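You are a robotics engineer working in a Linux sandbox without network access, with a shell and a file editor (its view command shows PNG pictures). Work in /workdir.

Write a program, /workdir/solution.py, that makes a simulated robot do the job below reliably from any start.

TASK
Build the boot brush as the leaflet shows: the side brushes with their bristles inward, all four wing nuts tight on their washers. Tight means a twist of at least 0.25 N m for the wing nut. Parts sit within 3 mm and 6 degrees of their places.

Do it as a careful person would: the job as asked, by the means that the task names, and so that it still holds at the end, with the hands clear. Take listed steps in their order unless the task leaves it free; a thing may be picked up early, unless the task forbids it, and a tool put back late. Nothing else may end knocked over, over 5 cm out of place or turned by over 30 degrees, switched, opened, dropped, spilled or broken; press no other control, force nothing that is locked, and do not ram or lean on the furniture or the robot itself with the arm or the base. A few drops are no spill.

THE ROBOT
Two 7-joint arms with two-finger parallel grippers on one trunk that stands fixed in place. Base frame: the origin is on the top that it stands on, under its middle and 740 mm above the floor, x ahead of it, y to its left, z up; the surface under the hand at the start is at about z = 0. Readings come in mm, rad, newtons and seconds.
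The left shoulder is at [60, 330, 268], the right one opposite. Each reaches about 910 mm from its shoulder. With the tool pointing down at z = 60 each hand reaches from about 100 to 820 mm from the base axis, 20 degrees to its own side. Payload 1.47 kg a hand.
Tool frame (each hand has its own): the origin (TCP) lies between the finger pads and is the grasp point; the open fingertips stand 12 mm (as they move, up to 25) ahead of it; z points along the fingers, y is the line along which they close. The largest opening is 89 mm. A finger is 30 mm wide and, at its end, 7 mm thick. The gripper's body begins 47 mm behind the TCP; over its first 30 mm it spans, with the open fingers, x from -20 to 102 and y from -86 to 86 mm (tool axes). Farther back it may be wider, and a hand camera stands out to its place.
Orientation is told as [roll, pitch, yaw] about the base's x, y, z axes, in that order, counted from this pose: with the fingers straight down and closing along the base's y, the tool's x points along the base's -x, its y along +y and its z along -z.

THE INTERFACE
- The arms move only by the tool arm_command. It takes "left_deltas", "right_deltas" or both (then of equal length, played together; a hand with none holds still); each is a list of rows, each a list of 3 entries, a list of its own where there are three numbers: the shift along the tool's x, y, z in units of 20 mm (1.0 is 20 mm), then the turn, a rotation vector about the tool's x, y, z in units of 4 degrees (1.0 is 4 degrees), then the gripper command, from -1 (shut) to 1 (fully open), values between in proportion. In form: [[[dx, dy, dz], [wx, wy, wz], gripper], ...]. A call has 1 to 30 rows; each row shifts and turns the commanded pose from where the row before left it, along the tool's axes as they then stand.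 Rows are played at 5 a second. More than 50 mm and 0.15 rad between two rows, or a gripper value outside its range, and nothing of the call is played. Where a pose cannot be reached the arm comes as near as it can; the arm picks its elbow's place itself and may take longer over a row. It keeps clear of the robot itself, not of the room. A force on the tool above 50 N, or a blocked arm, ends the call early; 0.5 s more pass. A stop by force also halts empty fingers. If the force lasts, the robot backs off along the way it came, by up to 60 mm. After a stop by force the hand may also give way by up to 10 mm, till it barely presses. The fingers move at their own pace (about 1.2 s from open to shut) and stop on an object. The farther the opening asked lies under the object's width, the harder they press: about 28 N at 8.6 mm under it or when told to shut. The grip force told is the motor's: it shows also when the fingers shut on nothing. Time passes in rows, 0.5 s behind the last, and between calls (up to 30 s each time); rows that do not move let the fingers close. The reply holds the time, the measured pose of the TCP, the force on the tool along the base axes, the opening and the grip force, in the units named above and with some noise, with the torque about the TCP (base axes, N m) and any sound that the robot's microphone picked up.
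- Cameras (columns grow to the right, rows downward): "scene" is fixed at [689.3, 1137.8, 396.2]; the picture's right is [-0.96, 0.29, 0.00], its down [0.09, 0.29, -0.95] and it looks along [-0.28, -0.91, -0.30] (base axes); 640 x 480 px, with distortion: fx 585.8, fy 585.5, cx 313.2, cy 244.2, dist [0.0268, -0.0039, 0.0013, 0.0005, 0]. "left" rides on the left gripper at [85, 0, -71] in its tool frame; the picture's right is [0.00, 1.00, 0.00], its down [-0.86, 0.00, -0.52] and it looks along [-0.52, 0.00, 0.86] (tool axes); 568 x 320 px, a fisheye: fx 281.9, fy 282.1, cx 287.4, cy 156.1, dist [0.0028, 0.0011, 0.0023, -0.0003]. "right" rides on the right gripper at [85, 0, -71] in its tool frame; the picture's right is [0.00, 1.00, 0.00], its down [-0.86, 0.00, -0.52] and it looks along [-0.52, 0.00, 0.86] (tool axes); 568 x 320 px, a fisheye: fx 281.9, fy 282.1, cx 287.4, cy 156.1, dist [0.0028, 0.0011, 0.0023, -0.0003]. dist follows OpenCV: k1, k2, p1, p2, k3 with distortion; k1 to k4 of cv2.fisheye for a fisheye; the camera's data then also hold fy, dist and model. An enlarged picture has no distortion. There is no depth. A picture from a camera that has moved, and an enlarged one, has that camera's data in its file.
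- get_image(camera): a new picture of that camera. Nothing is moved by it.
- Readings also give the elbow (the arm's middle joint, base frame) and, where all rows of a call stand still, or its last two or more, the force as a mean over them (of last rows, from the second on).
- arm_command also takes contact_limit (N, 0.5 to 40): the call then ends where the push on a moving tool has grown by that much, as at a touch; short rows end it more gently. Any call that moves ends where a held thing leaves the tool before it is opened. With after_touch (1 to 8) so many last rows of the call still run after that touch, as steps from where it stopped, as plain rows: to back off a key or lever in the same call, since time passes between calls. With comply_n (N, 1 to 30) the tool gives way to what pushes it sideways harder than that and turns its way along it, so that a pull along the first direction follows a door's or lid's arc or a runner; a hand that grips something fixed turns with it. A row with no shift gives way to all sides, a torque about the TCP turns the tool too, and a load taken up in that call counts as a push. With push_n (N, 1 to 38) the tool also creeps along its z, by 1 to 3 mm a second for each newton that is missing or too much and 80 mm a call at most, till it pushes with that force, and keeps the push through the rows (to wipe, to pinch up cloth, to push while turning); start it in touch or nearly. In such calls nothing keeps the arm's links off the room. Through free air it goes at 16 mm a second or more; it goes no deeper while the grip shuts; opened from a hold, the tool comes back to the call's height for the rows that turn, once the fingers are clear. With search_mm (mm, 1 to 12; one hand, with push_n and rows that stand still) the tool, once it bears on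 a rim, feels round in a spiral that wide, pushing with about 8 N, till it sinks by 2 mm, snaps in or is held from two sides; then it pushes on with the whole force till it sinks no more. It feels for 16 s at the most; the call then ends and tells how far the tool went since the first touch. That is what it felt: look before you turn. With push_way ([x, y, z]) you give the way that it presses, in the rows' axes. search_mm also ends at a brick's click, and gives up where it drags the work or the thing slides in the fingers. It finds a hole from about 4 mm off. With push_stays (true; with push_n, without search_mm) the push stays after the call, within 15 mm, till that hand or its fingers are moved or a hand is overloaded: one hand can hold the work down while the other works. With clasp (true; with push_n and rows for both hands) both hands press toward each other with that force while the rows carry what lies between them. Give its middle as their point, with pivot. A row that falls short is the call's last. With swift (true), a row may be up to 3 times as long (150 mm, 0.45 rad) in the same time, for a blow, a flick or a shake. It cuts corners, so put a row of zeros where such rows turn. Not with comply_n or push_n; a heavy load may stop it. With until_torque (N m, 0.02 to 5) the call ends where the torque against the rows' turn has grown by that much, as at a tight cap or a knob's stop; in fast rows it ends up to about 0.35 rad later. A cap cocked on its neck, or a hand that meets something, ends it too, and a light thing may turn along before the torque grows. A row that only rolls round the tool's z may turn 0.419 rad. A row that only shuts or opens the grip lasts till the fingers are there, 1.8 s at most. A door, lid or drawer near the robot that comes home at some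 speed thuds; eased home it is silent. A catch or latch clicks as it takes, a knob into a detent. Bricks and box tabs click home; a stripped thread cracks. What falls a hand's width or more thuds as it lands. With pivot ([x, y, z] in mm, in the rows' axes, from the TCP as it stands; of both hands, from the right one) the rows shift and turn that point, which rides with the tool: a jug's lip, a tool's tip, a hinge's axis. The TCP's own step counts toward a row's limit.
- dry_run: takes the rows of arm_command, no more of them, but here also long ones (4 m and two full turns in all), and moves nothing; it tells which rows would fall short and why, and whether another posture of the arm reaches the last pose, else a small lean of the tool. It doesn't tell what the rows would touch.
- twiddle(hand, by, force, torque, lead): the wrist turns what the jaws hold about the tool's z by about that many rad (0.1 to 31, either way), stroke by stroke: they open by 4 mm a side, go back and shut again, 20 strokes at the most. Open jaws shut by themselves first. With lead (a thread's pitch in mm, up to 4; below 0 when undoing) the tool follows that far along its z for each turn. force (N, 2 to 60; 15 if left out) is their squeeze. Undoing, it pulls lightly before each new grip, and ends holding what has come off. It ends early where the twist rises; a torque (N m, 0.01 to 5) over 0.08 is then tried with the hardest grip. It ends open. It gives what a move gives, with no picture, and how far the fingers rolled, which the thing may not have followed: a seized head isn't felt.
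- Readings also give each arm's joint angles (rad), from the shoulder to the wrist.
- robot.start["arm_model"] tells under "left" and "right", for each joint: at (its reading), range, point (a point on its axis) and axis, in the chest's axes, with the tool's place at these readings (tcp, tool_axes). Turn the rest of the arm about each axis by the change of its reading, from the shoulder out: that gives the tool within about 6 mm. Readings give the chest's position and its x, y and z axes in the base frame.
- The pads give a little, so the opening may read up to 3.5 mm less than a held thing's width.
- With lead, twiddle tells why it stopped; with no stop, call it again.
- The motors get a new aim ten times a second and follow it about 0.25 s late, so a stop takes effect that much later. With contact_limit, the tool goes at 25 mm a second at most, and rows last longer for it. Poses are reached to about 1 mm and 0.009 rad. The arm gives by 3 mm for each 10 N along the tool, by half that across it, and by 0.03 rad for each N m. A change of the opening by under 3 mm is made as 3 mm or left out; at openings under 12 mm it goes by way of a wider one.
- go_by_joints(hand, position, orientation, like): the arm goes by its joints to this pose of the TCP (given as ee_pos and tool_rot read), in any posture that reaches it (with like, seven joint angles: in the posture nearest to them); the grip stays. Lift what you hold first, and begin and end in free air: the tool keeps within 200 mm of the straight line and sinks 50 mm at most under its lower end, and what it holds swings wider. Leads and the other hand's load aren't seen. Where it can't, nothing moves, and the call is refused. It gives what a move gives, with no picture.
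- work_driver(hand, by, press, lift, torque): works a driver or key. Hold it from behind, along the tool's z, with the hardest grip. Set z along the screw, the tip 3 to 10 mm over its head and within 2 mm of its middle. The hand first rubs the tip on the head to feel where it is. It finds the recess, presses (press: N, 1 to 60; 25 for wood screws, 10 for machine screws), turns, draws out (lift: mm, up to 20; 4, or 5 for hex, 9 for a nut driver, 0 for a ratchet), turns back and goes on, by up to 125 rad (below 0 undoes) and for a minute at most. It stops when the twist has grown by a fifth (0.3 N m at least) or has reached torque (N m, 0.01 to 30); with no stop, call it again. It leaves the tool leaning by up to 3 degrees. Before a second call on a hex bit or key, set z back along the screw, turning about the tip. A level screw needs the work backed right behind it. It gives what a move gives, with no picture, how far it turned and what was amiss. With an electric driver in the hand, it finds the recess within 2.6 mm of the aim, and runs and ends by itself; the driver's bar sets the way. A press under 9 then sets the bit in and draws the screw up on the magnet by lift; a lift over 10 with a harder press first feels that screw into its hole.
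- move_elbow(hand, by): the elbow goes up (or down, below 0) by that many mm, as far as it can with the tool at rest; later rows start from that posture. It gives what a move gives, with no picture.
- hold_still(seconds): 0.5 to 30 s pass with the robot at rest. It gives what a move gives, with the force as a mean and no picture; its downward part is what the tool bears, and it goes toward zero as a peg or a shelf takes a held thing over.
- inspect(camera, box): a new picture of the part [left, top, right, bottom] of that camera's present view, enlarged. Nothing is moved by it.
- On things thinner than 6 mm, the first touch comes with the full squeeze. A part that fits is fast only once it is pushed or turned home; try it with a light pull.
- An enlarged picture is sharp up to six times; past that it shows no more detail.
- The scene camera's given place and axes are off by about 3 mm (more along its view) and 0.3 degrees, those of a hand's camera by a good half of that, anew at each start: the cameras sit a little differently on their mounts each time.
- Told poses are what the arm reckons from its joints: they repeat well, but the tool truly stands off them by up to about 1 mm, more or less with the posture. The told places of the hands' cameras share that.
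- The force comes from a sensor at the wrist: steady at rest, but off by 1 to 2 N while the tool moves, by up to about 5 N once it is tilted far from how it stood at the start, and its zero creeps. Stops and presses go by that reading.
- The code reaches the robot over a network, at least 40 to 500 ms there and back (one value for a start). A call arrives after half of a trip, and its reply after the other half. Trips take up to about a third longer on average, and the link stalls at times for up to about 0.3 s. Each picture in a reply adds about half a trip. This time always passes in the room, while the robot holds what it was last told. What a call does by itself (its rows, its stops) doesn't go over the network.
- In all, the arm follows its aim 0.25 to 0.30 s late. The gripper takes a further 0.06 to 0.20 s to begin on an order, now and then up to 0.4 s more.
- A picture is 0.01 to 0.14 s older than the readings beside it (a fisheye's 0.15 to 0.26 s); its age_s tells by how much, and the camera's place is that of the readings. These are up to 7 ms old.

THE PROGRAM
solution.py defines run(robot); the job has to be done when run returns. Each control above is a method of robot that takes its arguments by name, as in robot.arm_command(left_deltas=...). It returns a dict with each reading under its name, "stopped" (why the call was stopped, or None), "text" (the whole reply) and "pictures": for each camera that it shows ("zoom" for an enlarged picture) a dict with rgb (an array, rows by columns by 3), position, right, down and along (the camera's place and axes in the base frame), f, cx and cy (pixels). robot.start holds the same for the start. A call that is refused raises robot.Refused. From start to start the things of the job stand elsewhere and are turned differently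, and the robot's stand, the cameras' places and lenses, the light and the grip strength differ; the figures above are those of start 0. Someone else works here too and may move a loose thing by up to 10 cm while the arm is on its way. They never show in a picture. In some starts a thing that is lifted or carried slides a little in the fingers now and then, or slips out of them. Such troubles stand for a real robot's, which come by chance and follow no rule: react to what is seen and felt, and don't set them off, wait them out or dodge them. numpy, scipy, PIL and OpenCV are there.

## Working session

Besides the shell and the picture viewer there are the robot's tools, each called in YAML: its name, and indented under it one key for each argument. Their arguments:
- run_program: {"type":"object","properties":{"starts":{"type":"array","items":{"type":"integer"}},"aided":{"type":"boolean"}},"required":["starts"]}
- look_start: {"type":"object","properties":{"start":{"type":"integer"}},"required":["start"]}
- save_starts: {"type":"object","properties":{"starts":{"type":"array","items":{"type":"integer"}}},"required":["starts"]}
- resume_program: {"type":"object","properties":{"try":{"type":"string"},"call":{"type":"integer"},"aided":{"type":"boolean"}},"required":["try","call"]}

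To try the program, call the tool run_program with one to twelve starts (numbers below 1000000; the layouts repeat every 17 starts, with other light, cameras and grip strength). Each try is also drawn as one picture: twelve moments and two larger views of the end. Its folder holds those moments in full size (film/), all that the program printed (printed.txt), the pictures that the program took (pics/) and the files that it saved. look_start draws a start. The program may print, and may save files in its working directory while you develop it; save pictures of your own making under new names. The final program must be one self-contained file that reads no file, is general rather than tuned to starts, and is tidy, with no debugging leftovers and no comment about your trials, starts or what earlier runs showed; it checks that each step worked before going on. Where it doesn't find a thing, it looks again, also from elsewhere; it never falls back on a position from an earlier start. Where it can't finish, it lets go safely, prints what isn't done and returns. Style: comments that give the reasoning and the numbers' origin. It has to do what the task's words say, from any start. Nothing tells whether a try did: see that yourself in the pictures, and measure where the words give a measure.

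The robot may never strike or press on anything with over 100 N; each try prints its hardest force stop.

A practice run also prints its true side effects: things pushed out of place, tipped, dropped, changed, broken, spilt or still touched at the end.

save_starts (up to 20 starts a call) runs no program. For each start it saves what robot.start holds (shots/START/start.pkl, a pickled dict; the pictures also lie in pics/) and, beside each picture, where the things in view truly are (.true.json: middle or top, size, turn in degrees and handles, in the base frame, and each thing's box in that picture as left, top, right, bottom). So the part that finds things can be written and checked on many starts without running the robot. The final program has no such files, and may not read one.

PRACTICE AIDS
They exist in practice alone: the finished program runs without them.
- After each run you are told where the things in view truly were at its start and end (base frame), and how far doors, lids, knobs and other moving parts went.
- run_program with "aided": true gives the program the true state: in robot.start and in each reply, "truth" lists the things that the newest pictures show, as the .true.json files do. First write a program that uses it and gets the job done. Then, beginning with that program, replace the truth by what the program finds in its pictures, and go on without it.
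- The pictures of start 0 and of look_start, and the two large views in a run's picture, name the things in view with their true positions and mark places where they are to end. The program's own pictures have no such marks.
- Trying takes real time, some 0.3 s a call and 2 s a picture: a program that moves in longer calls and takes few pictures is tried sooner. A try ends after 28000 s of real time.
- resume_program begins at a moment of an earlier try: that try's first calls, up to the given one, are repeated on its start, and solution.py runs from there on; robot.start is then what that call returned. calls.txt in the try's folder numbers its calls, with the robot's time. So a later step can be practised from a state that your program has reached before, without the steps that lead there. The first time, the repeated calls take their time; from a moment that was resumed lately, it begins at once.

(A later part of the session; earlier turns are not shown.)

run_program:
  starts: [124,125,126,127,128,129,130,131,132,133,134,135]

```text
start 124: the program ran to its end; ended at 1866 s after 997 calls; force stops 0; side effects: none; picture: runs/044_start124/film.png
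truly, at the start (base frame, mm): boot brush base middle [389.0, 248.0, 66.0], turned -140.0 degrees; sole brush middle [498.0, 421.0, 22.0], turned -134.0 degrees; mud scraper middle [569.0, 449.0, 20.0], turned -130.0 degrees; side brush middle [724.0, 301.0, 25.0], turned 38.0 degrees; sole brush middle [203.0, 141.0, 22.0], turned -139.0 degrees; mud scraper middle [190.0, 66.0, 20.0], turned -137.0 degrees; side brush middle [321.0, -72.0, 25.0], turned 51.0 degrees; green spacer middle [593.0, 326.0, 18.0], turned -131.0 degrees; thick washer middle [570.0, 559.0, 4.0], turned -131.0 degrees; green spacer middle [633.0, 364.0, 18.0], turned -156.0 degrees; thick washer middle [611.0, 510.0, 4.0], turned -118.0 degrees; green spacer middle [502.0, 54.0, 18.0], turned -169.0 degrees; thick washer middle [97.0, 127.0, 4.0], turned -111.0 degrees; green spacer middle [309.0, 78.0, 18.0], turned -108.0 degrees; thick washer middle [116.0, 39.0, 4.0], turned -156.0 degrees; wing nut middle [683.0, 495.0, 11.0], turned -158.0 degrees
truly, at the end (base frame, mm): boot brush base middle [389.0, 248.0, 66.0], turned -140.0 degrees; sole brush middle [362.0, 225.0, 44.0], turned -140.0 degrees; mud scraper middle [313.0, 184.0, 42.0], turned -141.0 degrees; side brush middle [439.0, 188.0, 83.0], turned 39.0 degrees; sole brush middle [417.0, 271.0, 44.0], turned -141.0 degrees; mud scraper middle [467.0, 312.0, 42.0], turned -140.0 degrees; side brush middle [340.0, 308.0, 83.0], turned -141.0 degrees; green spacer middle [374.0, 117.0, 40.0], turned 174.0 degrees; thick washer middle [375.0, 116.0, 112.0], turned 164.0 degrees; green spacer middle [257.0, 258.0, 40.0], turned 156.0 degrees; thick washer middle [257.0, 259.0, 112.0], turned -170.0 degrees; green spacer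 middle [521.0, 237.0, 40.0], turned 165.0 degrees; thick washer middle [522.0, 237.0, 112.0], turned -71.0 degrees; green spacer middle [404.0, 379.0, 40.0], turned -52.0 degrees; thick washer middle [404.0, 379.0, 112.0], turned -55.0 degrees; wing nut middle [375.0, 116.0, 127.0], turned -129.0 degrees
The boot brush is built and its wing nuts are tight.

start 125: the program ran to its end; ended at 1930 s after 995 calls; force stops 0; side effects: none; picture: runs/044_start125/film.png
truly, at the start (base frame, mm): boot brush base middle [373.0, 255.0, 66.0], turned -131.0 degrees; sole brush middle [504.0, 412.0, 22.0], turned -140.0 degrees; mud scraper middle [541.0, 484.0, 20.0], turned -137.0 degrees; side brush middle [734.0, 287.0, 25.0], turned 37.0 degrees; sole brush middle [237.0, 111.0, 22.0], turned -130.0 degrees; mud scraper middle [156.0, 90.0, 20.0], turned -135.0 degrees; side brush middle [375.0, -28.0, 25.0], turned 52.0 degrees; green spacer middle [559.0, 221.0, 18.0], turned -119.0 degrees; thick washer middle [463.0, 580.0, 4.0], turned -148.0 degrees; green spacer middle [626.0, 301.0, 18.0], turned -145.0 degrees; thick washer middle [531.0, 558.0, 4.0], turned -118.0 degrees; green spacer middle [341.0, 43.0, 18.0], turned -140.0 degrees; thick washer middle [45.0, 121.0, 4.0], turned -112.0 degrees; green spacer middle [299.0, 23.0, 18.0], turned -127.0 degrees; thick washer middle [157.0, -34.0, 4.0], turned -130.0 degrees; wing nut middle [657.0, 439.0, 11.0], turned -150.0 degrees
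truly, at the end (base frame, mm): boot brush base middle [373.0, 255.0, 66.0], turned -131.0 degrees; sole brush middle [397.0, 282.0, 44.0], turned -131.0 degrees; mud scraper middle [308.0, 179.0, 42.0], turned -131.0 degrees; side brush middle [431.0, 203.0, 83.0], turned 49.0 degrees; sole brush middle [350.0, 228.0, 44.0], turned -131.0 degrees; mud scraper middle [438.0, 330.0, 42.0], turned -131.0 degrees; side brush middle [314.0, 307.0, 83.0], turned -131.0 degrees; green spacer middle [505.0, 266.0, 40.0], turned -139.0 degrees; thick washer middle [241.0, 244.0, 112.0], turned 155.0 degrees; green spacer middle [380.0, 123.0, 40.0], turned 169.0 degrees; thick washer middle [505.0, 266.0, 112.0], turned -173.0 degrees; green spacer middle [366.0, 388.0, 40.0], turned -95.0 degrees; thick washer middle [365.0, 388.0, 112.0], turned 12.0 degrees; green spacer middle [241.0, 243.0, 40.0], turned -117.0 degrees; thick washer middle [380.0, 123.0, 112.0], turned -134.0 degrees; wing nut middle [380.0, 123.0, 127.0], turned -125.0 degrees
The boot brush is built and its wing nuts are tight.

start 126: the program ran to its end; ended at 1737 s after 1057 calls; force stops 0; side effects: none; picture: runs/044_start126/film.png
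truly, at the start (base frame, mm): boot brush base middle [382.0, 247.0, 66.0], turned -135.0 degrees; sole brush middle [517.0, 390.0, 22.0], turned -146.0 degrees; mud scraper middle [543.0, 475.0, 20.0], turned -130.0 degrees; side brush middle [673.0, 306.0, 25.0], turned 47.0 degrees; sole brush middle [223.0, 131.0, 22.0], turned -126.0 degrees; mud scraper middle [159.0, 80.0, 20.0], turned -137.0 degrees; side brush middle [337.0, -38.0, 25.0], turned 44.0 degrees; green spacer middle [592.0, 318.0, 18.0], turned -127.0 degrees; thick washer middle [497.0, 571.0, 4.0], turned -121.0 degrees; green spacer middle [638.0, 382.0, 18.0], turned -144.0 degrees; thick washer middle [613.0, 520.0, 4.0], turned -141.0 degrees; green spacer middle [433.0, 97.0, 18.0], turned -150.0 degrees; thick washer middle [79.0, 86.0, 4.0], turned -129.0 degrees; green spacer middle [267.0, 32.0, 18.0], turned -132.0 degrees; thick washer middle [188.0, -11.0, 4.0], turned -140.0 degrees; wing nut middle [675.0, 460.0, 11.0], turned -142.0 degrees
truly, at the end (base frame, mm): boot brush base middle [382.0, 247.0, 66.0], turned -135.0 degrees; sole brush middle [357.0, 221.0, 44.0], turned -135.0 degrees; mud scraper middle [453.0, 317.0, 42.0], turned -135.0 degrees; side brush middle [437.0, 191.0, 83.0], turned 45.0 degrees; sole brush middle [408.0, 272.0, 44.0], turned 44.0 degrees; mud scraper middle [311.0, 176.0, 42.0], turned -135.0 degrees; side brush middle [327.0, 302.0, 83.0], turned -135.0 degrees; green spacer middle [385.0, 379.0, 40.0], turned -82.0 degrees; thick washer middle [380.0, 114.0, 112.0], turned 179.0 degrees; green spacer middle [514.0, 248.0, 40.0], turned 171.0 degrees; thick washer middle [250.0, 246.0, 112.0], turned 174.0 degrees; green spacer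 middle [380.0, 114.0, 40.0], turned -153.0 degrees; thick washer middle [515.0, 248.0, 112.0], turned -68.0 degrees; green spacer middle [250.0, 245.0, 40.0], turned -126.0 degrees; thick washer middle [385.0, 379.0, 112.0], turned -36.0 degrees; wing nut middle [385.0, 379.0, 127.0], turned -85.0 degrees
Trying again: the fingers did not close on the sole brush.
The boot brush is built and its wing nuts are tight.

start 127: the program ran to its end; ended at 2039 s after 1195 calls; force stops 0; side effects: none; picture: runs/044_start127/film.png
truly, at the start (base frame, mm): boot brush base middle [390.0, 255.0, 66.0], turned -131.0 degrees; sole brush middle [502.0, 422.0, 22.0], turned -128.0 degrees; mud scraper middle [569.0, 463.0, 20.0], turned -141.0 degrees; side brush middle [690.0, 314.0, 25.0], turned 45.0 degrees; sole brush middle [237.0, 117.0, 22.0], turned -143.0 degrees; mud scraper middle [185.0, 51.0, 20.0], turned -136.0 degrees; side brush middle [301.0, -63.0, 25.0], turned 45.0 degrees; green spacer middle [570.0, 352.0, 18.0], turned -134.0 degrees; thick washer middle [598.0, 570.0, 4.0], turned -166.0 degrees; green spacer middle [644.0, 371.0, 18.0], turned -158.0 degrees; thick washer middle [608.0, 330.0, 4.0], turned -112.0 degrees; green spacer middle [309.0, 50.0, 18.0], turned -128.0 degrees; thick washer middle [143.0, 184.0, 4.0], turned -115.0 degrees; green spacer middle [283.0, 7.0, 18.0], turned -135.0 degrees; thick washer middle [70.0, 79.0, 4.0], turned -160.0 degrees; wing nut middle [683.0, 497.0, 11.0], turned -115.0 degrees
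truly, at the end (base frame, mm): boot brush base middle [390.0, 255.0, 66.0], turned -131.0 degrees; sole brush middle [367.0, 228.0, 44.0], turned -131.0 degrees; mud scraper middle [456.0, 330.0, 42.0], turned -131.0 degrees; side brush middle [331.0, 306.0, 83.0], turned -131.0 degrees; sole brush middle [414.0, 281.0, 44.0], turned 49.0 degrees; mud scraper middle [324.0, 179.0, 42.0], turned -131.0 degrees; side brush middle [448.0, 204.0, 83.0], turned 49.0 degrees; green spacer middle [396.0, 123.0, 40.0], turned 169.0 degrees; thick washer middle [397.0, 123.0, 112.0], turned 137.0 degrees; green spacer middle [384.0, 387.0, 40.0], turned -118.0 degrees; thick washer middle [257.0, 245.0, 112.0], turned -137.0 degrees; green spacer middle [522.0, 265.0, 40.0], turned -30.0 degrees; thick washer middle [522.0, 265.0, 112.0], turned -21.0 degrees; green spacer middle [257.0, 244.0, 40.0], turned -154.0 degrees; thick washer middle [383.0, 388.0, 112.0], turned 31.0 degrees; wing nut middle [521.0, 266.0, 127.0], turned -100.0 degrees
Trying again: the fingers met something on their way down.
Trying again: the arm stopped in row 9 (left hand): the held thing left the tool; the commanded pose is now the measured one.
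Trying again: the arm stopped in row 12 (left hand): the held thing left the tool; the commanded pose is now the measured one.
Trying again: the arm stopped in row 8 (left hand): the held thing left the tool; the commanded pose is now the measured one.
The boot brush is built and its wing nuts are tight.

start 128: the program ran to its end; ended at 1741 s after 1064 calls; force stops 0; side effects: none; picture: runs/044_start128/film.png
truly, at the start (base frame, mm): boot brush base middle [393.0, 238.0, 66.0], turned -134.0 degrees; sole brush middle [507.0, 414.0, 22.0], turned -129.0 degrees; mud scraper middle [583.0, 442.0, 20.0], turned -131.0 degrees; side brush middle [733.0, 289.0, 25.0], turned 50.0 degrees; sole brush middle [182.0, 194.0, 22.0], turned -136.0 degrees; mud scraper middle [142.0, 120.0, 20.0], turned -138.0 degrees; side brush middle [322.0, -53.0, 25.0], turned 45.0 degrees; green spacer middle [615.0, 300.0, 18.0], turned -110.0 degrees; thick washer middle [620.0, 555.0, 4.0], turned -103.0 degrees; green spacer middle [653.0, 345.0, 18.0], turned -132.0 degrees; thick washer middle [513.0, 506.0, 4.0], turned -136.0 degrees; green spacer middle [302.0, 77.0, 18.0], turned -136.0 degrees; thick washer middle [25.0, 166.0, 4.0], turned -143.0 degrees; green spacer middle [232.0, 58.0, 18.0], turned -109.0 degrees; thick washer middle [74.0, 48.0, 4.0], turned -136.0 degrees; wing nut middle [651.0, 470.0, 11.0], turned -127.0 degrees
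truly, at the end (base frame, mm): boot brush base middle [393.0, 238.0, 66.0], turned -134.0 degrees; sole brush middle [367.0, 213.0, 44.0], turned -134.0 degrees; mud scraper middle [324.0, 167.0, 42.0], turned -134.0 degrees; side brush middle [448.0, 184.0, 83.0], turned 45.0 degrees; sole brush middle [418.0, 264.0, 44.0], turned -135.0 degrees; mud scraper middle [463.0, 310.0, 42.0], turned -134.0 degrees; side brush middle [337.0, 292.0, 83.0], turned -135.0 degrees; green spacer middle [261.0, 235.0, 40.0], turned -55.0 degrees; thick washer middle [260.0, 236.0, 112.0], turned -145.0 degrees; green spacer middle [394.0, 371.0, 40.0], turned -95.0 degrees; thick washer middle [393.0, 106.0, 112.0], turned -179.0 degrees; green spacer middle [525.0, 242.0, 40.0], turned -146.0 degrees; thick washer middle [393.0, 371.0, 112.0], turned -6.0 degrees; green spacer middle [392.0, 106.0, 40.0], turned -99.0 degrees; thick washer middle [526.0, 241.0, 112.0], turned -175.0 degrees; wing nut middle [394.0, 371.0, 127.0], turned -87.0 degrees
Trying again: the fingers did not close on the spacer.
Trying again: the arm stopped in row 6 (left hand): the held thing left the tool; the commanded pose is now the measured one.
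The boot brush is built and its wing nuts are tight.

start 129: the program ran to its end; ended at 1709 s after 1009 calls; force stops 0; side effects: none; picture: runs/044_start129/film.png
truly, at the start (base frame, mm): boot brush base middle [382.0, 253.0, 66.0], turned -126.0 degrees; sole brush middle [526.0, 401.0, 22.0], turned -130.0 degrees; mud scraper middle [578.0, 445.0, 20.0], turned -135.0 degrees; side brush middle [743.0, 303.0, 25.0], turned 57.0 degrees; sole brush middle [241.0, 117.0, 22.0], turned -137.0 degrees; mud scraper middle [139.0, 102.0, 20.0], turned -133.0 degrees; side brush middle [322.0, -53.0, 25.0], turned 45.0 degrees; green spacer middle [617.0, 313.0, 18.0], turned -126.0 degrees; thick washer middle [482.0, 549.0, 4.0], turned -142.0 degrees; green spacer middle [627.0, 219.0, 18.0], turned -127.0 degrees; thick washer middle [582.0, 535.0, 4.0], turned -112.0 degrees; green spacer middle [335.0, 41.0, 18.0], turned -120.0 degrees; thick washer middle [35.0, 149.0, 4.0], turned -97.0 degrees; green spacer middle [307.0, 9.0, 18.0], turned -136.0 degrees; thick washer middle [236.0, 34.0, 4.0], turned -126.0 degrees; wing nut middle [716.0, 385.0, 11.0], turned -145.0 degrees
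truly, at the end (base frame, mm): boot brush base middle [382.0, 253.0, 66.0], turned -126.0 degrees; sole brush middle [403.0, 283.0, 44.0], turned -127.0 degrees; mud scraper middle [323.0, 172.0, 42.0], turned -126.0 degrees; side brush middle [445.0, 207.0, 83.0], turned 54.0 degrees; sole brush middle [360.0, 224.0, 44.0], turned -126.0 degrees; mud scraper middle [441.0, 333.0, 42.0], turned 54.0 degrees; side brush middle [319.0, 300.0, 83.0], turned -126.0 degrees; green spacer middle [400.0, 122.0, 40.0], turned -171.0 degrees; thick washer middle [512.0, 275.0, 112.0], turned 166.0 degrees; green spacer middle [512.0, 275.0, 40.0], turned -158.0 degrees; thick washer middle [251.0, 231.0, 112.0], turned -148.0 degrees; green spacer middle [363.0, 384.0, 40.0], turned 21.0 degrees; thick washer middle [363.0, 385.0, 112.0], turned 33.0 degrees; green spacer middle [251.0, 231.0, 40.0], turned -120.0 degrees; thick washer middle [400.0, 122.0, 112.0], turned -104.0 degrees; wing nut middle [512.0, 275.0, 127.0], turned -100.0 degrees
The boot brush is built and its wing nuts are tight.

start 130: the program ran to its end; ended at 1957 s after 1020 calls; force stops 0; side effects: none; picture: runs/044_start130/film.png
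truly, at the start (base frame, mm): boot brush base middle [394.0, 241.0, 66.0], turned -136.0 degrees; sole brush middle [517.0, 392.0, 22.0], turned -144.0 degrees; mud scraper middle [554.0, 466.0, 20.0], turned -140.0 degrees; side brush middle [634.0, 219.0, 25.0], turned 48.0 degrees; sole brush middle [196.0, 142.0, 22.0], turned -132.0 degrees; mud scraper middle [146.0, 100.0, 20.0], turned -137.0 degrees; side brush middle [388.0, -27.0, 25.0], turned 39.0 degrees; green spacer middle [597.0, 321.0, 18.0], turned -153.0 degrees; thick washer middle [542.0, 575.0, 4.0], turned -141.0 degrees; green spacer middle [643.0, 387.0, 18.0], turned -143.0 degrees; thick washer middle [461.0, 517.0, 4.0], turned -127.0 degrees; green spacer middle [321.0, 35.0, 18.0], turned -132.0 degrees; thick washer middle [122.0, 217.0, 4.0], turned -124.0 degrees; green spacer middle [282.0, -12.0, 18.0], turned -106.0 degrees; thick washer middle [128.0, 0.0, 4.0], turned -138.0 degrees; wing nut middle [728.0, 366.0, 11.0], turned -134.0 degrees
truly, at the end (base frame, mm): boot brush base middle [394.0, 241.0, 66.0], turned -136.0 degrees; sole brush middle [369.0, 216.0, 44.0], turned -135.0 degrees; mud scraper middle [323.0, 171.0, 42.0], turned -135.0 degrees; side brush middle [449.0, 186.0, 83.0], turned 44.0 degrees; sole brush middle [421.0, 266.0, 44.0], turned -136.0 degrees; mud scraper middle [466.0, 310.0, 42.0], turned -136.0 degrees; side brush middle [341.0, 297.0, 83.0], turned -136.0 degrees; green spacer middle [262.0, 240.0, 40.0], turned 161.0 degrees; thick washer middle [261.0, 241.0, 112.0], turned 143.0 degrees; green spacer middle [391.0, 109.0, 40.0], turned 173.0 degrees; thick washer middle [391.0, 109.0, 112.0], turned 172.0 degrees; green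 spacer middle [398.0, 373.0, 40.0], turned -38.0 degrees; thick washer middle [398.0, 374.0, 112.0], turned -36.0 degrees; green spacer middle [527.0, 241.0, 40.0], turned -98.0 degrees; thick washer middle [527.0, 241.0, 112.0], turned -123.0 degrees; wing nut middle [262.0, 240.0, 127.0], turned -117.0 degrees
The boot brush is built and its wing nuts are tight.

start 131: the program ran to its end; ended at 3394 s after 1909 calls; force stops 0; side effects: none; picture: runs/044_start131/film.png
truly, at the start (base frame, mm): boot brush base middle [395.0, 249.0, 66.0], turned -139.0 degrees; sole brush middle [507.0, 423.0, 22.0], turned -130.0 degrees; mud scraper middle [586.0, 449.0, 20.0], turned -136.0 degrees; side brush middle [690.0, 314.0, 25.0], turned 45.0 degrees; sole brush middle [194.0, 167.0, 22.0], turned -139.0 degrees; mud scraper middle [184.0, 62.0, 20.0], turned -137.0 degrees; side brush middle [372.0, -86.0, 25.0], turned 72.0 degrees; green spacer middle [595.0, 202.0, 18.0], turned -101.0 degrees; thick washer middle [494.0, 554.0, 4.0], turned -116.0 degrees; green spacer middle [607.0, 341.0, 18.0], turned -115.0 degrees; thick washer middle [625.0, 509.0, 4.0], turned -146.0 degrees; green spacer middle [284.0, 73.0, 18.0], turned -162.0 degrees; thick washer middle [70.0, 165.0, 4.0], turned -105.0 degrees; green spacer middle [319.0, 42.0, 18.0], turned -107.0 degrees; thick washer middle [102.0, 20.0, 4.0], turned -138.0 degrees; wing nut middle [691.0, 467.0, 11.0], turned -145.0 degrees
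truly, at the end (base frame, mm): boot brush base middle [395.0, 249.0, 66.0], turned -139.0 degrees; sole brush middle [368.0, 226.0, 44.0], turned -139.0 degrees; mud scraper middle [471.0, 315.0, 42.0], turned -139.0 degrees; side brush middle [446.0, 191.0, 83.0], turned 41.0 degrees; sole brush middle [422.0, 273.0, 44.0], turned -139.0 degrees; mud scraper middle [319.0, 184.0, 42.0], turned -139.0 degrees; side brush middle [344.0, 309.0, 83.0], turned -139.0 degrees; green spacer middle [383.0, 118.0, 40.0], turned 180.0 degrees; thick washer middle [262.0, 257.0, 112.0], turned -180.0 degrees; green spacer middle [406.0, 381.0, 40.0], turned -67.0 degrees; thick washer middle [383.0, 117.0, 112.0], turned 165.0 degrees; green spacer middle [527.0, 241.0, 40.0], turned -152.0 degrees; thick washer middle [528.0, 241.0, 112.0], turned -49.0 degrees; green spacer middle [263.0, 257.0, 40.0], turned -114.0 degrees; thick washer middle [407.0, 381.0, 112.0], turned -98.0 degrees; wing nut middle [406.0, 381.0, 127.0], turned -103.0 degrees
Trying again: the arm stopped in row 8 (left hand): the held thing left the tool; the commanded pose is now the measured one.
Trying again: the fingers met something on their way down.
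Trying again: the fingers met something on their way down.
Trying again: the arm stopped in row 5 (left hand): the held thing left the tool; the commanded pose is now the measured one.
Trying again: the left arm fell short of its aim.
Trying again: the left arm fell short of its aim.
Trying again: the left arm fell short of its aim.
Trying again: no wing nut is in sight and in reach.
Trying again: the wing nut is no longer where it was.
Trying again: the wing nut is no longer where it was.
Trying again: no wing nut is in sight and in reach.
Trying again: the left arm fell short of its aim.
Trying again: the wing nut is no longer where it was.
Trying again: no wing nut is in sight and in reach.
Trying again: the left arm fell short of its aim.
Trying again: the left arm fell short of its aim.
Trying again: no wing nut is in sight and in reach.
Trying again: the left arm fell short of its aim.
Stopped: too many tries at a wing nut have failed.
Not done: 1 x wing nut to fit, 1 x wing nut to tighten.

start 132: the program ran to its end; ended at 1667 s after 976 calls; force stops 0; side effects: none; picture: runs/044_start132/film.png
truly, at the start (base frame, mm): boot brush base middle [383.0, 248.0, 66.0], turned -135.0 degrees; sole brush middle [519.0, 376.0, 22.0], turned -131.0 degrees; mud scraper middle [560.0, 457.0, 20.0], turned -140.0 degrees; side brush middle [681.0, 325.0, 25.0], turned 44.0 degrees; sole brush middle [247.0, 101.0, 22.0], turned -136.0 degrees; mud scraper middle [187.0, 79.0, 20.0], turned -136.0 degrees; side brush middle [339.0, -43.0, 25.0], turned 41.0 degrees; green spacer middle [601.0, 323.0, 18.0], turned -132.0 degrees; thick washer middle [635.0, 396.0, 4.0], turned -118.0 degrees; green spacer middle [598.0, 197.0,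 18.0], turned -171.0 degrees; thick washer middle [559.0, 548.0, 4.0], turned -134.0 degrees; green spacer middle [447.0, 92.0, 18.0], turned -136.0 degrees; thick washer middle [66.0, 162.0, 4.0], turned -109.0 degrees; green spacer middle [306.0, 21.0, 18.0], turned -106.0 degrees; thick washer middle [78.0, 80.0, 4.0], turned -115.0 degrees; wing nut middle [671.0, 479.0, 11.0], turned -111.0 degrees
truly, at the end (base frame, mm): boot brush base middle [383.0, 248.0, 66.0], turned -136.0 degrees; sole brush middle [357.0, 223.0, 44.0], turned -136.0 degrees; mud scraper middle [312.0, 178.0, 42.0], turned -135.0 degrees; side brush middle [438.0, 193.0, 83.0], turned 44.0 degrees; sole brush middle [408.0, 274.0, 44.0], turned -136.0 degrees; mud scraper middle [455.0, 318.0, 42.0], turned -136.0 degrees; side brush middle [329.0, 304.0, 83.0], turned -136.0 degrees; green spacer middle [251.0, 247.0, 40.0], turned -142.0 degrees; thick washer middle [380.0, 115.0, 112.0], turned -149.0 degrees; green spacer middle [515.0, 249.0, 40.0], turned 110.0 degrees; thick washer middle [251.0, 248.0, 112.0], turned 164.0 degrees; green spacer middle [386.0, 380.0, 40.0], turned -23.0 degrees; thick washer middle [386.0, 380.0, 112.0], turned 8.0 degrees; green spacer middle [379.0, 116.0, 40.0], turned -99.0 degrees; thick washer middle [516.0, 248.0, 112.0], turned -56.0 degrees; wing nut middle [386.0, 380.0, 127.0], turned -85.0 degrees
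The boot brush is built and its wing nuts are tight.

start 133: the program ran to its end; ended at 1609 s after 984 calls; force stops 0; side effects: none; picture: runs/044_start133/film.png
truly, at the start (base frame, mm): boot brush base middle [383.0, 257.0, 66.0], turned -136.0 degrees; sole brush middle [464.0, 461.0, 22.0], turned -136.0 degrees; mud scraper middle [562.0, 461.0, 20.0], turned -129.0 degrees; side brush middle [679.0, 314.0, 25.0], turned 45.0 degrees; sole brush middle [204.0, 167.0, 22.0], turned -144.0 degrees; mud scraper middle [178.0, 76.0, 20.0], turned -132.0 degrees; side brush middle [382.0, 10.0, 25.0], turned 43.0 degrees; green spacer middle [552.0, 376.0, 18.0], turned -130.0 degrees; thick washer middle [507.0, 602.0, 4.0], turned -150.0 degrees; green spacer middle [613.0, 336.0, 18.0], turned -118.0 degrees; thick washer middle [600.0, 520.0, 4.0], turned -108.0 degrees; green spacer middle [257.0, 74.0, 18.0], turned -121.0 degrees; thick washer middle [41.0, 123.0, 4.0], turned -128.0 degrees; green spacer middle [284.0, 107.0, 18.0], turned -123.0 degrees; thick washer middle [285.0, 28.0, 4.0], turned -144.0 degrees; wing nut middle [721.0, 450.0, 11.0], turned -143.0 degrees
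truly, at the end (base frame, mm): boot brush base middle [383.0, 257.0, 66.0], turned -136.0 degrees; sole brush middle [357.0, 232.0, 44.0], turned -136.0 degrees; mud scraper middle [311.0, 187.0, 42.0], turned -136.0 degrees; side brush middle [330.0, 313.0, 83.0], turned -136.0 degrees; sole brush middle [409.0, 282.0, 44.0], turned -136.0 degrees; mud scraper middle [456.0, 326.0, 42.0], turned -136.0 degrees; side brush middle [437.0, 201.0, 83.0], turned 44.0 degrees; green spacer middle [388.0, 389.0, 40.0], turned -108.0 degrees; thick washer middle [250.0, 258.0, 112.0], turned 148.0 degrees; green spacer middle [515.0, 256.0, 40.0], turned -136.0 degrees; thick washer middle [388.0, 389.0, 112.0], turned -94.0 degrees; green spacer middle [378.0, 125.0, 40.0], turned -71.0 degrees; thick washer middle [515.0, 255.0, 112.0], turned -66.0 degrees; green spacer middle [250.0, 258.0, 40.0], turned -123.0 degrees; thick washer middle [378.0, 124.0, 112.0], turned -115.0 degrees; wing nut middle [388.0, 389.0, 127.0], turned -80.0 degrees
The boot brush is built and its wing nuts are tight.

start 134: the program ran to its end; ended at 1840 s after 1030 calls; force stops 0; side effects: none; picture: runs/044_start134/film.png
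truly, at the start (base frame, mm): boot brush base middle [396.0, 259.0, 66.0], turned -131.0 degrees; sole brush middle [474.0, 446.0, 22.0], turned -138.0 degrees; mud scraper middle [574.0, 443.0, 20.0], turned -142.0 degrees; side brush middle [608.0, 235.0, 25.0], turned 43.0 degrees; sole brush middle [214.0, 140.0, 22.0], turned -130.0 degrees; mud scraper middle [193.0, 64.0, 20.0], turned -136.0 degrees; side brush middle [299.0, -70.0, 25.0], turned 44.0 degrees; green spacer middle [571.0, 335.0, 18.0], turned -126.0 degrees; thick washer middle [456.0, 547.0, 4.0], turned -128.0 degrees; green spacer middle [628.0, 343.0, 18.0], turned -141.0 degrees; thick washer middle [500.0, 509.0, 4.0], turned -96.0 degrees; green spacer middle [406.0, 41.0, 18.0], turned -140.0 degrees; thick washer middle [102.0, 172.0, 4.0], turned -148.0 degrees; green spacer middle [312.0, 25.0, 18.0], turned -150.0 degrees; thick washer middle [125.0, 69.0, 4.0], turned -134.0 degrees; wing nut middle [551.0, 379.0, 11.0], turned -149.0 degrees
truly, at the end (base frame, mm): boot brush base middle [396.0, 259.0, 66.0], turned -131.0 degrees; sole brush middle [420.0, 286.0, 44.0], turned -131.0 degrees; mud scraper middle [331.0, 184.0, 42.0], turned -131.0 degrees; side brush middle [454.0, 208.0, 83.0], turned 49.0 degrees; sole brush middle [372.0, 232.0, 44.0], turned -131.0 degrees; mud scraper middle [462.0, 334.0, 42.0], turned -131.0 degrees; side brush middle [337.0, 311.0, 83.0], turned -131.0 degrees; green spacer middle [402.0, 126.0, 40.0], turned -167.0 degrees; thick washer middle [403.0, 127.0, 112.0], turned 176.0 degrees; green spacer middle [264.0, 248.0, 40.0], turned -152.0 degrees; thick washer middle [264.0, 249.0, 112.0], turned -137.0 degrees; green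 spacer middle [389.0, 391.0, 40.0], turned -68.0 degrees; thick washer middle [390.0, 391.0, 112.0], turned -38.0 degrees; green spacer middle [528.0, 269.0, 40.0], turned -148.0 degrees; thick washer middle [528.0, 269.0, 112.0], turned -86.0 degrees; wing nut middle [528.0, 270.0, 127.0], turned -98.0 degrees
Trying again: the fingers did not close on the sole brush.
The boot brush is built and its wing nuts are tight.

start 135: the program ran to its end; ended at 2007 s after 1142 calls; force stops 0; side effects: none; picture: runs/044_start135/film.png
truly, at the start (base frame, mm): boot brush base middle [407.0, 230.0, 66.0], turned -135.0 degrees; sole brush middle [498.0, 430.0, 22.0], turned -127.0 degrees; mud scraper middle [529.0, 498.0, 20.0], turned -139.0 degrees; side brush middle [689.0, 320.0, 25.0], turned 49.0 degrees; sole brush middle [188.0, 164.0, 22.0], turned -144.0 degrees; mud scraper middle [180.0, 68.0, 20.0], turned -128.0 degrees; side brush middle [379.0, -114.0, 25.0], turned 80.0 degrees; green spacer middle [588.0, 200.0, 18.0], turned -139.0 degrees; thick washer middle [572.0, 544.0, 4.0], turned -160.0 degrees; green spacer middle [597.0, 380.0, 18.0], turned -140.0 degrees; thick washer middle [533.0, 587.0, 4.0], turned -105.0 degrees; green spacer middle [253.0, 92.0, 18.0], turned -108.0 degrees; thick washer middle [77.0, 124.0, 4.0], turned -169.0 degrees; green spacer middle [320.0, 7.0, 18.0], turned -116.0 degrees; thick washer middle [133.0, 32.0, 4.0], turned -111.0 degrees; wing nut middle [709.0, 462.0, 11.0], turned -136.0 degrees
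truly, at the end (base frame, mm): boot brush base middle [407.0, 230.0, 66.0], turned -135.0 degrees; sole brush middle [381.0, 204.0, 44.0], turned -135.0 degrees; mud scraper middle [336.0, 159.0, 42.0], turned -135.0 degrees; side brush middle [462.0, 175.0, 83.0], turned 45.0 degrees; sole brush middle [432.0, 256.0, 44.0], turned -135.0 degrees; mud scraper middle [478.0, 300.0, 42.0], turned -135.0 degrees; side brush middle [352.0, 286.0, 83.0], turned -135.0 degrees; green spacer middle [408.0, 362.0, 40.0], turned -101.0 degrees; thick washer middle [274.0, 229.0, 112.0], turned 140.0 degrees; green spacer middle [539.0, 232.0, 40.0], turned -96.0 degrees; thick washer middle [539.0, 231.0, 112.0], turned -174.0 degrees; green spacer middle [405.0, 98.0, 40.0], turned -113.0 degrees; thick washer middle [409.0, 363.0, 112.0], turned -49.0 degrees; green spacer middle [274.0, 228.0, 40.0], turned -123.0 degrees; thick washer middle [405.0, 98.0, 112.0], turned -66.0 degrees; wing nut middle [274.0, 228.0, 127.0], turned -117.0 degrees
Trying again: the arm stopped in row 4 (left hand): the held thing left the tool; the commanded pose is now the measured one.
Trying again: the arm stopped in row 6 (left hand): the held thing left the tool; the commanded pose is now the measured one.
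Trying again: the fingers did not close on the spacer.
The boot brush is built and its wing nuts are tight.
```

```bash
cd /workdir; md5sum solution.py dev/final_044.py; cat dev/src/p*.py | md5sum; wc -l dev/src/*.py; cat runs/044_start131/printed.txt; ls runs/044_start131 | head; tail -5 runs/044_start131/calls.txt
```

```text
11015a11bc3820393bff7787e7c91bec  solution.py
11015a11bc3820393bff7787e7c91bec  dev/final_044.py
11015a11bc3820393bff7787e7c91bec  -
   269 dev/src/p1_geometry.py
   247 dev/src/p2_vision.py
   224 dev/src/p3_finding.py
   153 dev/src/p3x_strays.py
   319 dev/src/p4_arm.py
   165 dev/src/p5_plan.py
    94 dev/src/p5x_rescue.py
    83 dev/src/p6_nut.py
   510 dev/src/p7_job.py
  2064 total
Trying again: the arm stopped in row 8 (left hand): the held thing left the tool; the commanded pose is now the measured one.
Trying again: the fingers met something on their way down.
Trying again: the fingers met something on their way down.
Trying again: the arm stopped in row 5 (left hand): the held thing left the tool; the commanded pose is now the measured one.
Trying again: the left arm fell short of its aim.
Trying again: the left arm fell short of its aim.
Trying again: the left arm fell short of its aim.
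Trying again: no wing nut is in sight and in reach.
Trying again: the wing nut is no longer where it was.
Trying again: the wing nut is no longer where it was.
Trying again: no wing nut is in sight and in reach.
Trying again: the left arm fell short of its aim.
Trying again: the wing nut is no longer where it was.
Trying again: no wing nut is in sight and in reach.
Trying again: the left arm fell short of its aim.
Trying again: the left arm fell short of its aim.
Trying again: no wing nut is in sight and in reach.
Trying again: the left arm fell short of its aim.
Stopped: too many tries at a wing nut have failed.
Not done: 1 x wing nut to fit, 1 x wing nut to tighten.
calls.txt
film
film.png
pics
printed.txt
solution.py
1905 3384.7 s hold_still
1906 3385.9 s arm_command
1907 3387.8 s arm_command
1908 3389.2 s arm_command
1909 3393.7 s arm_command
```

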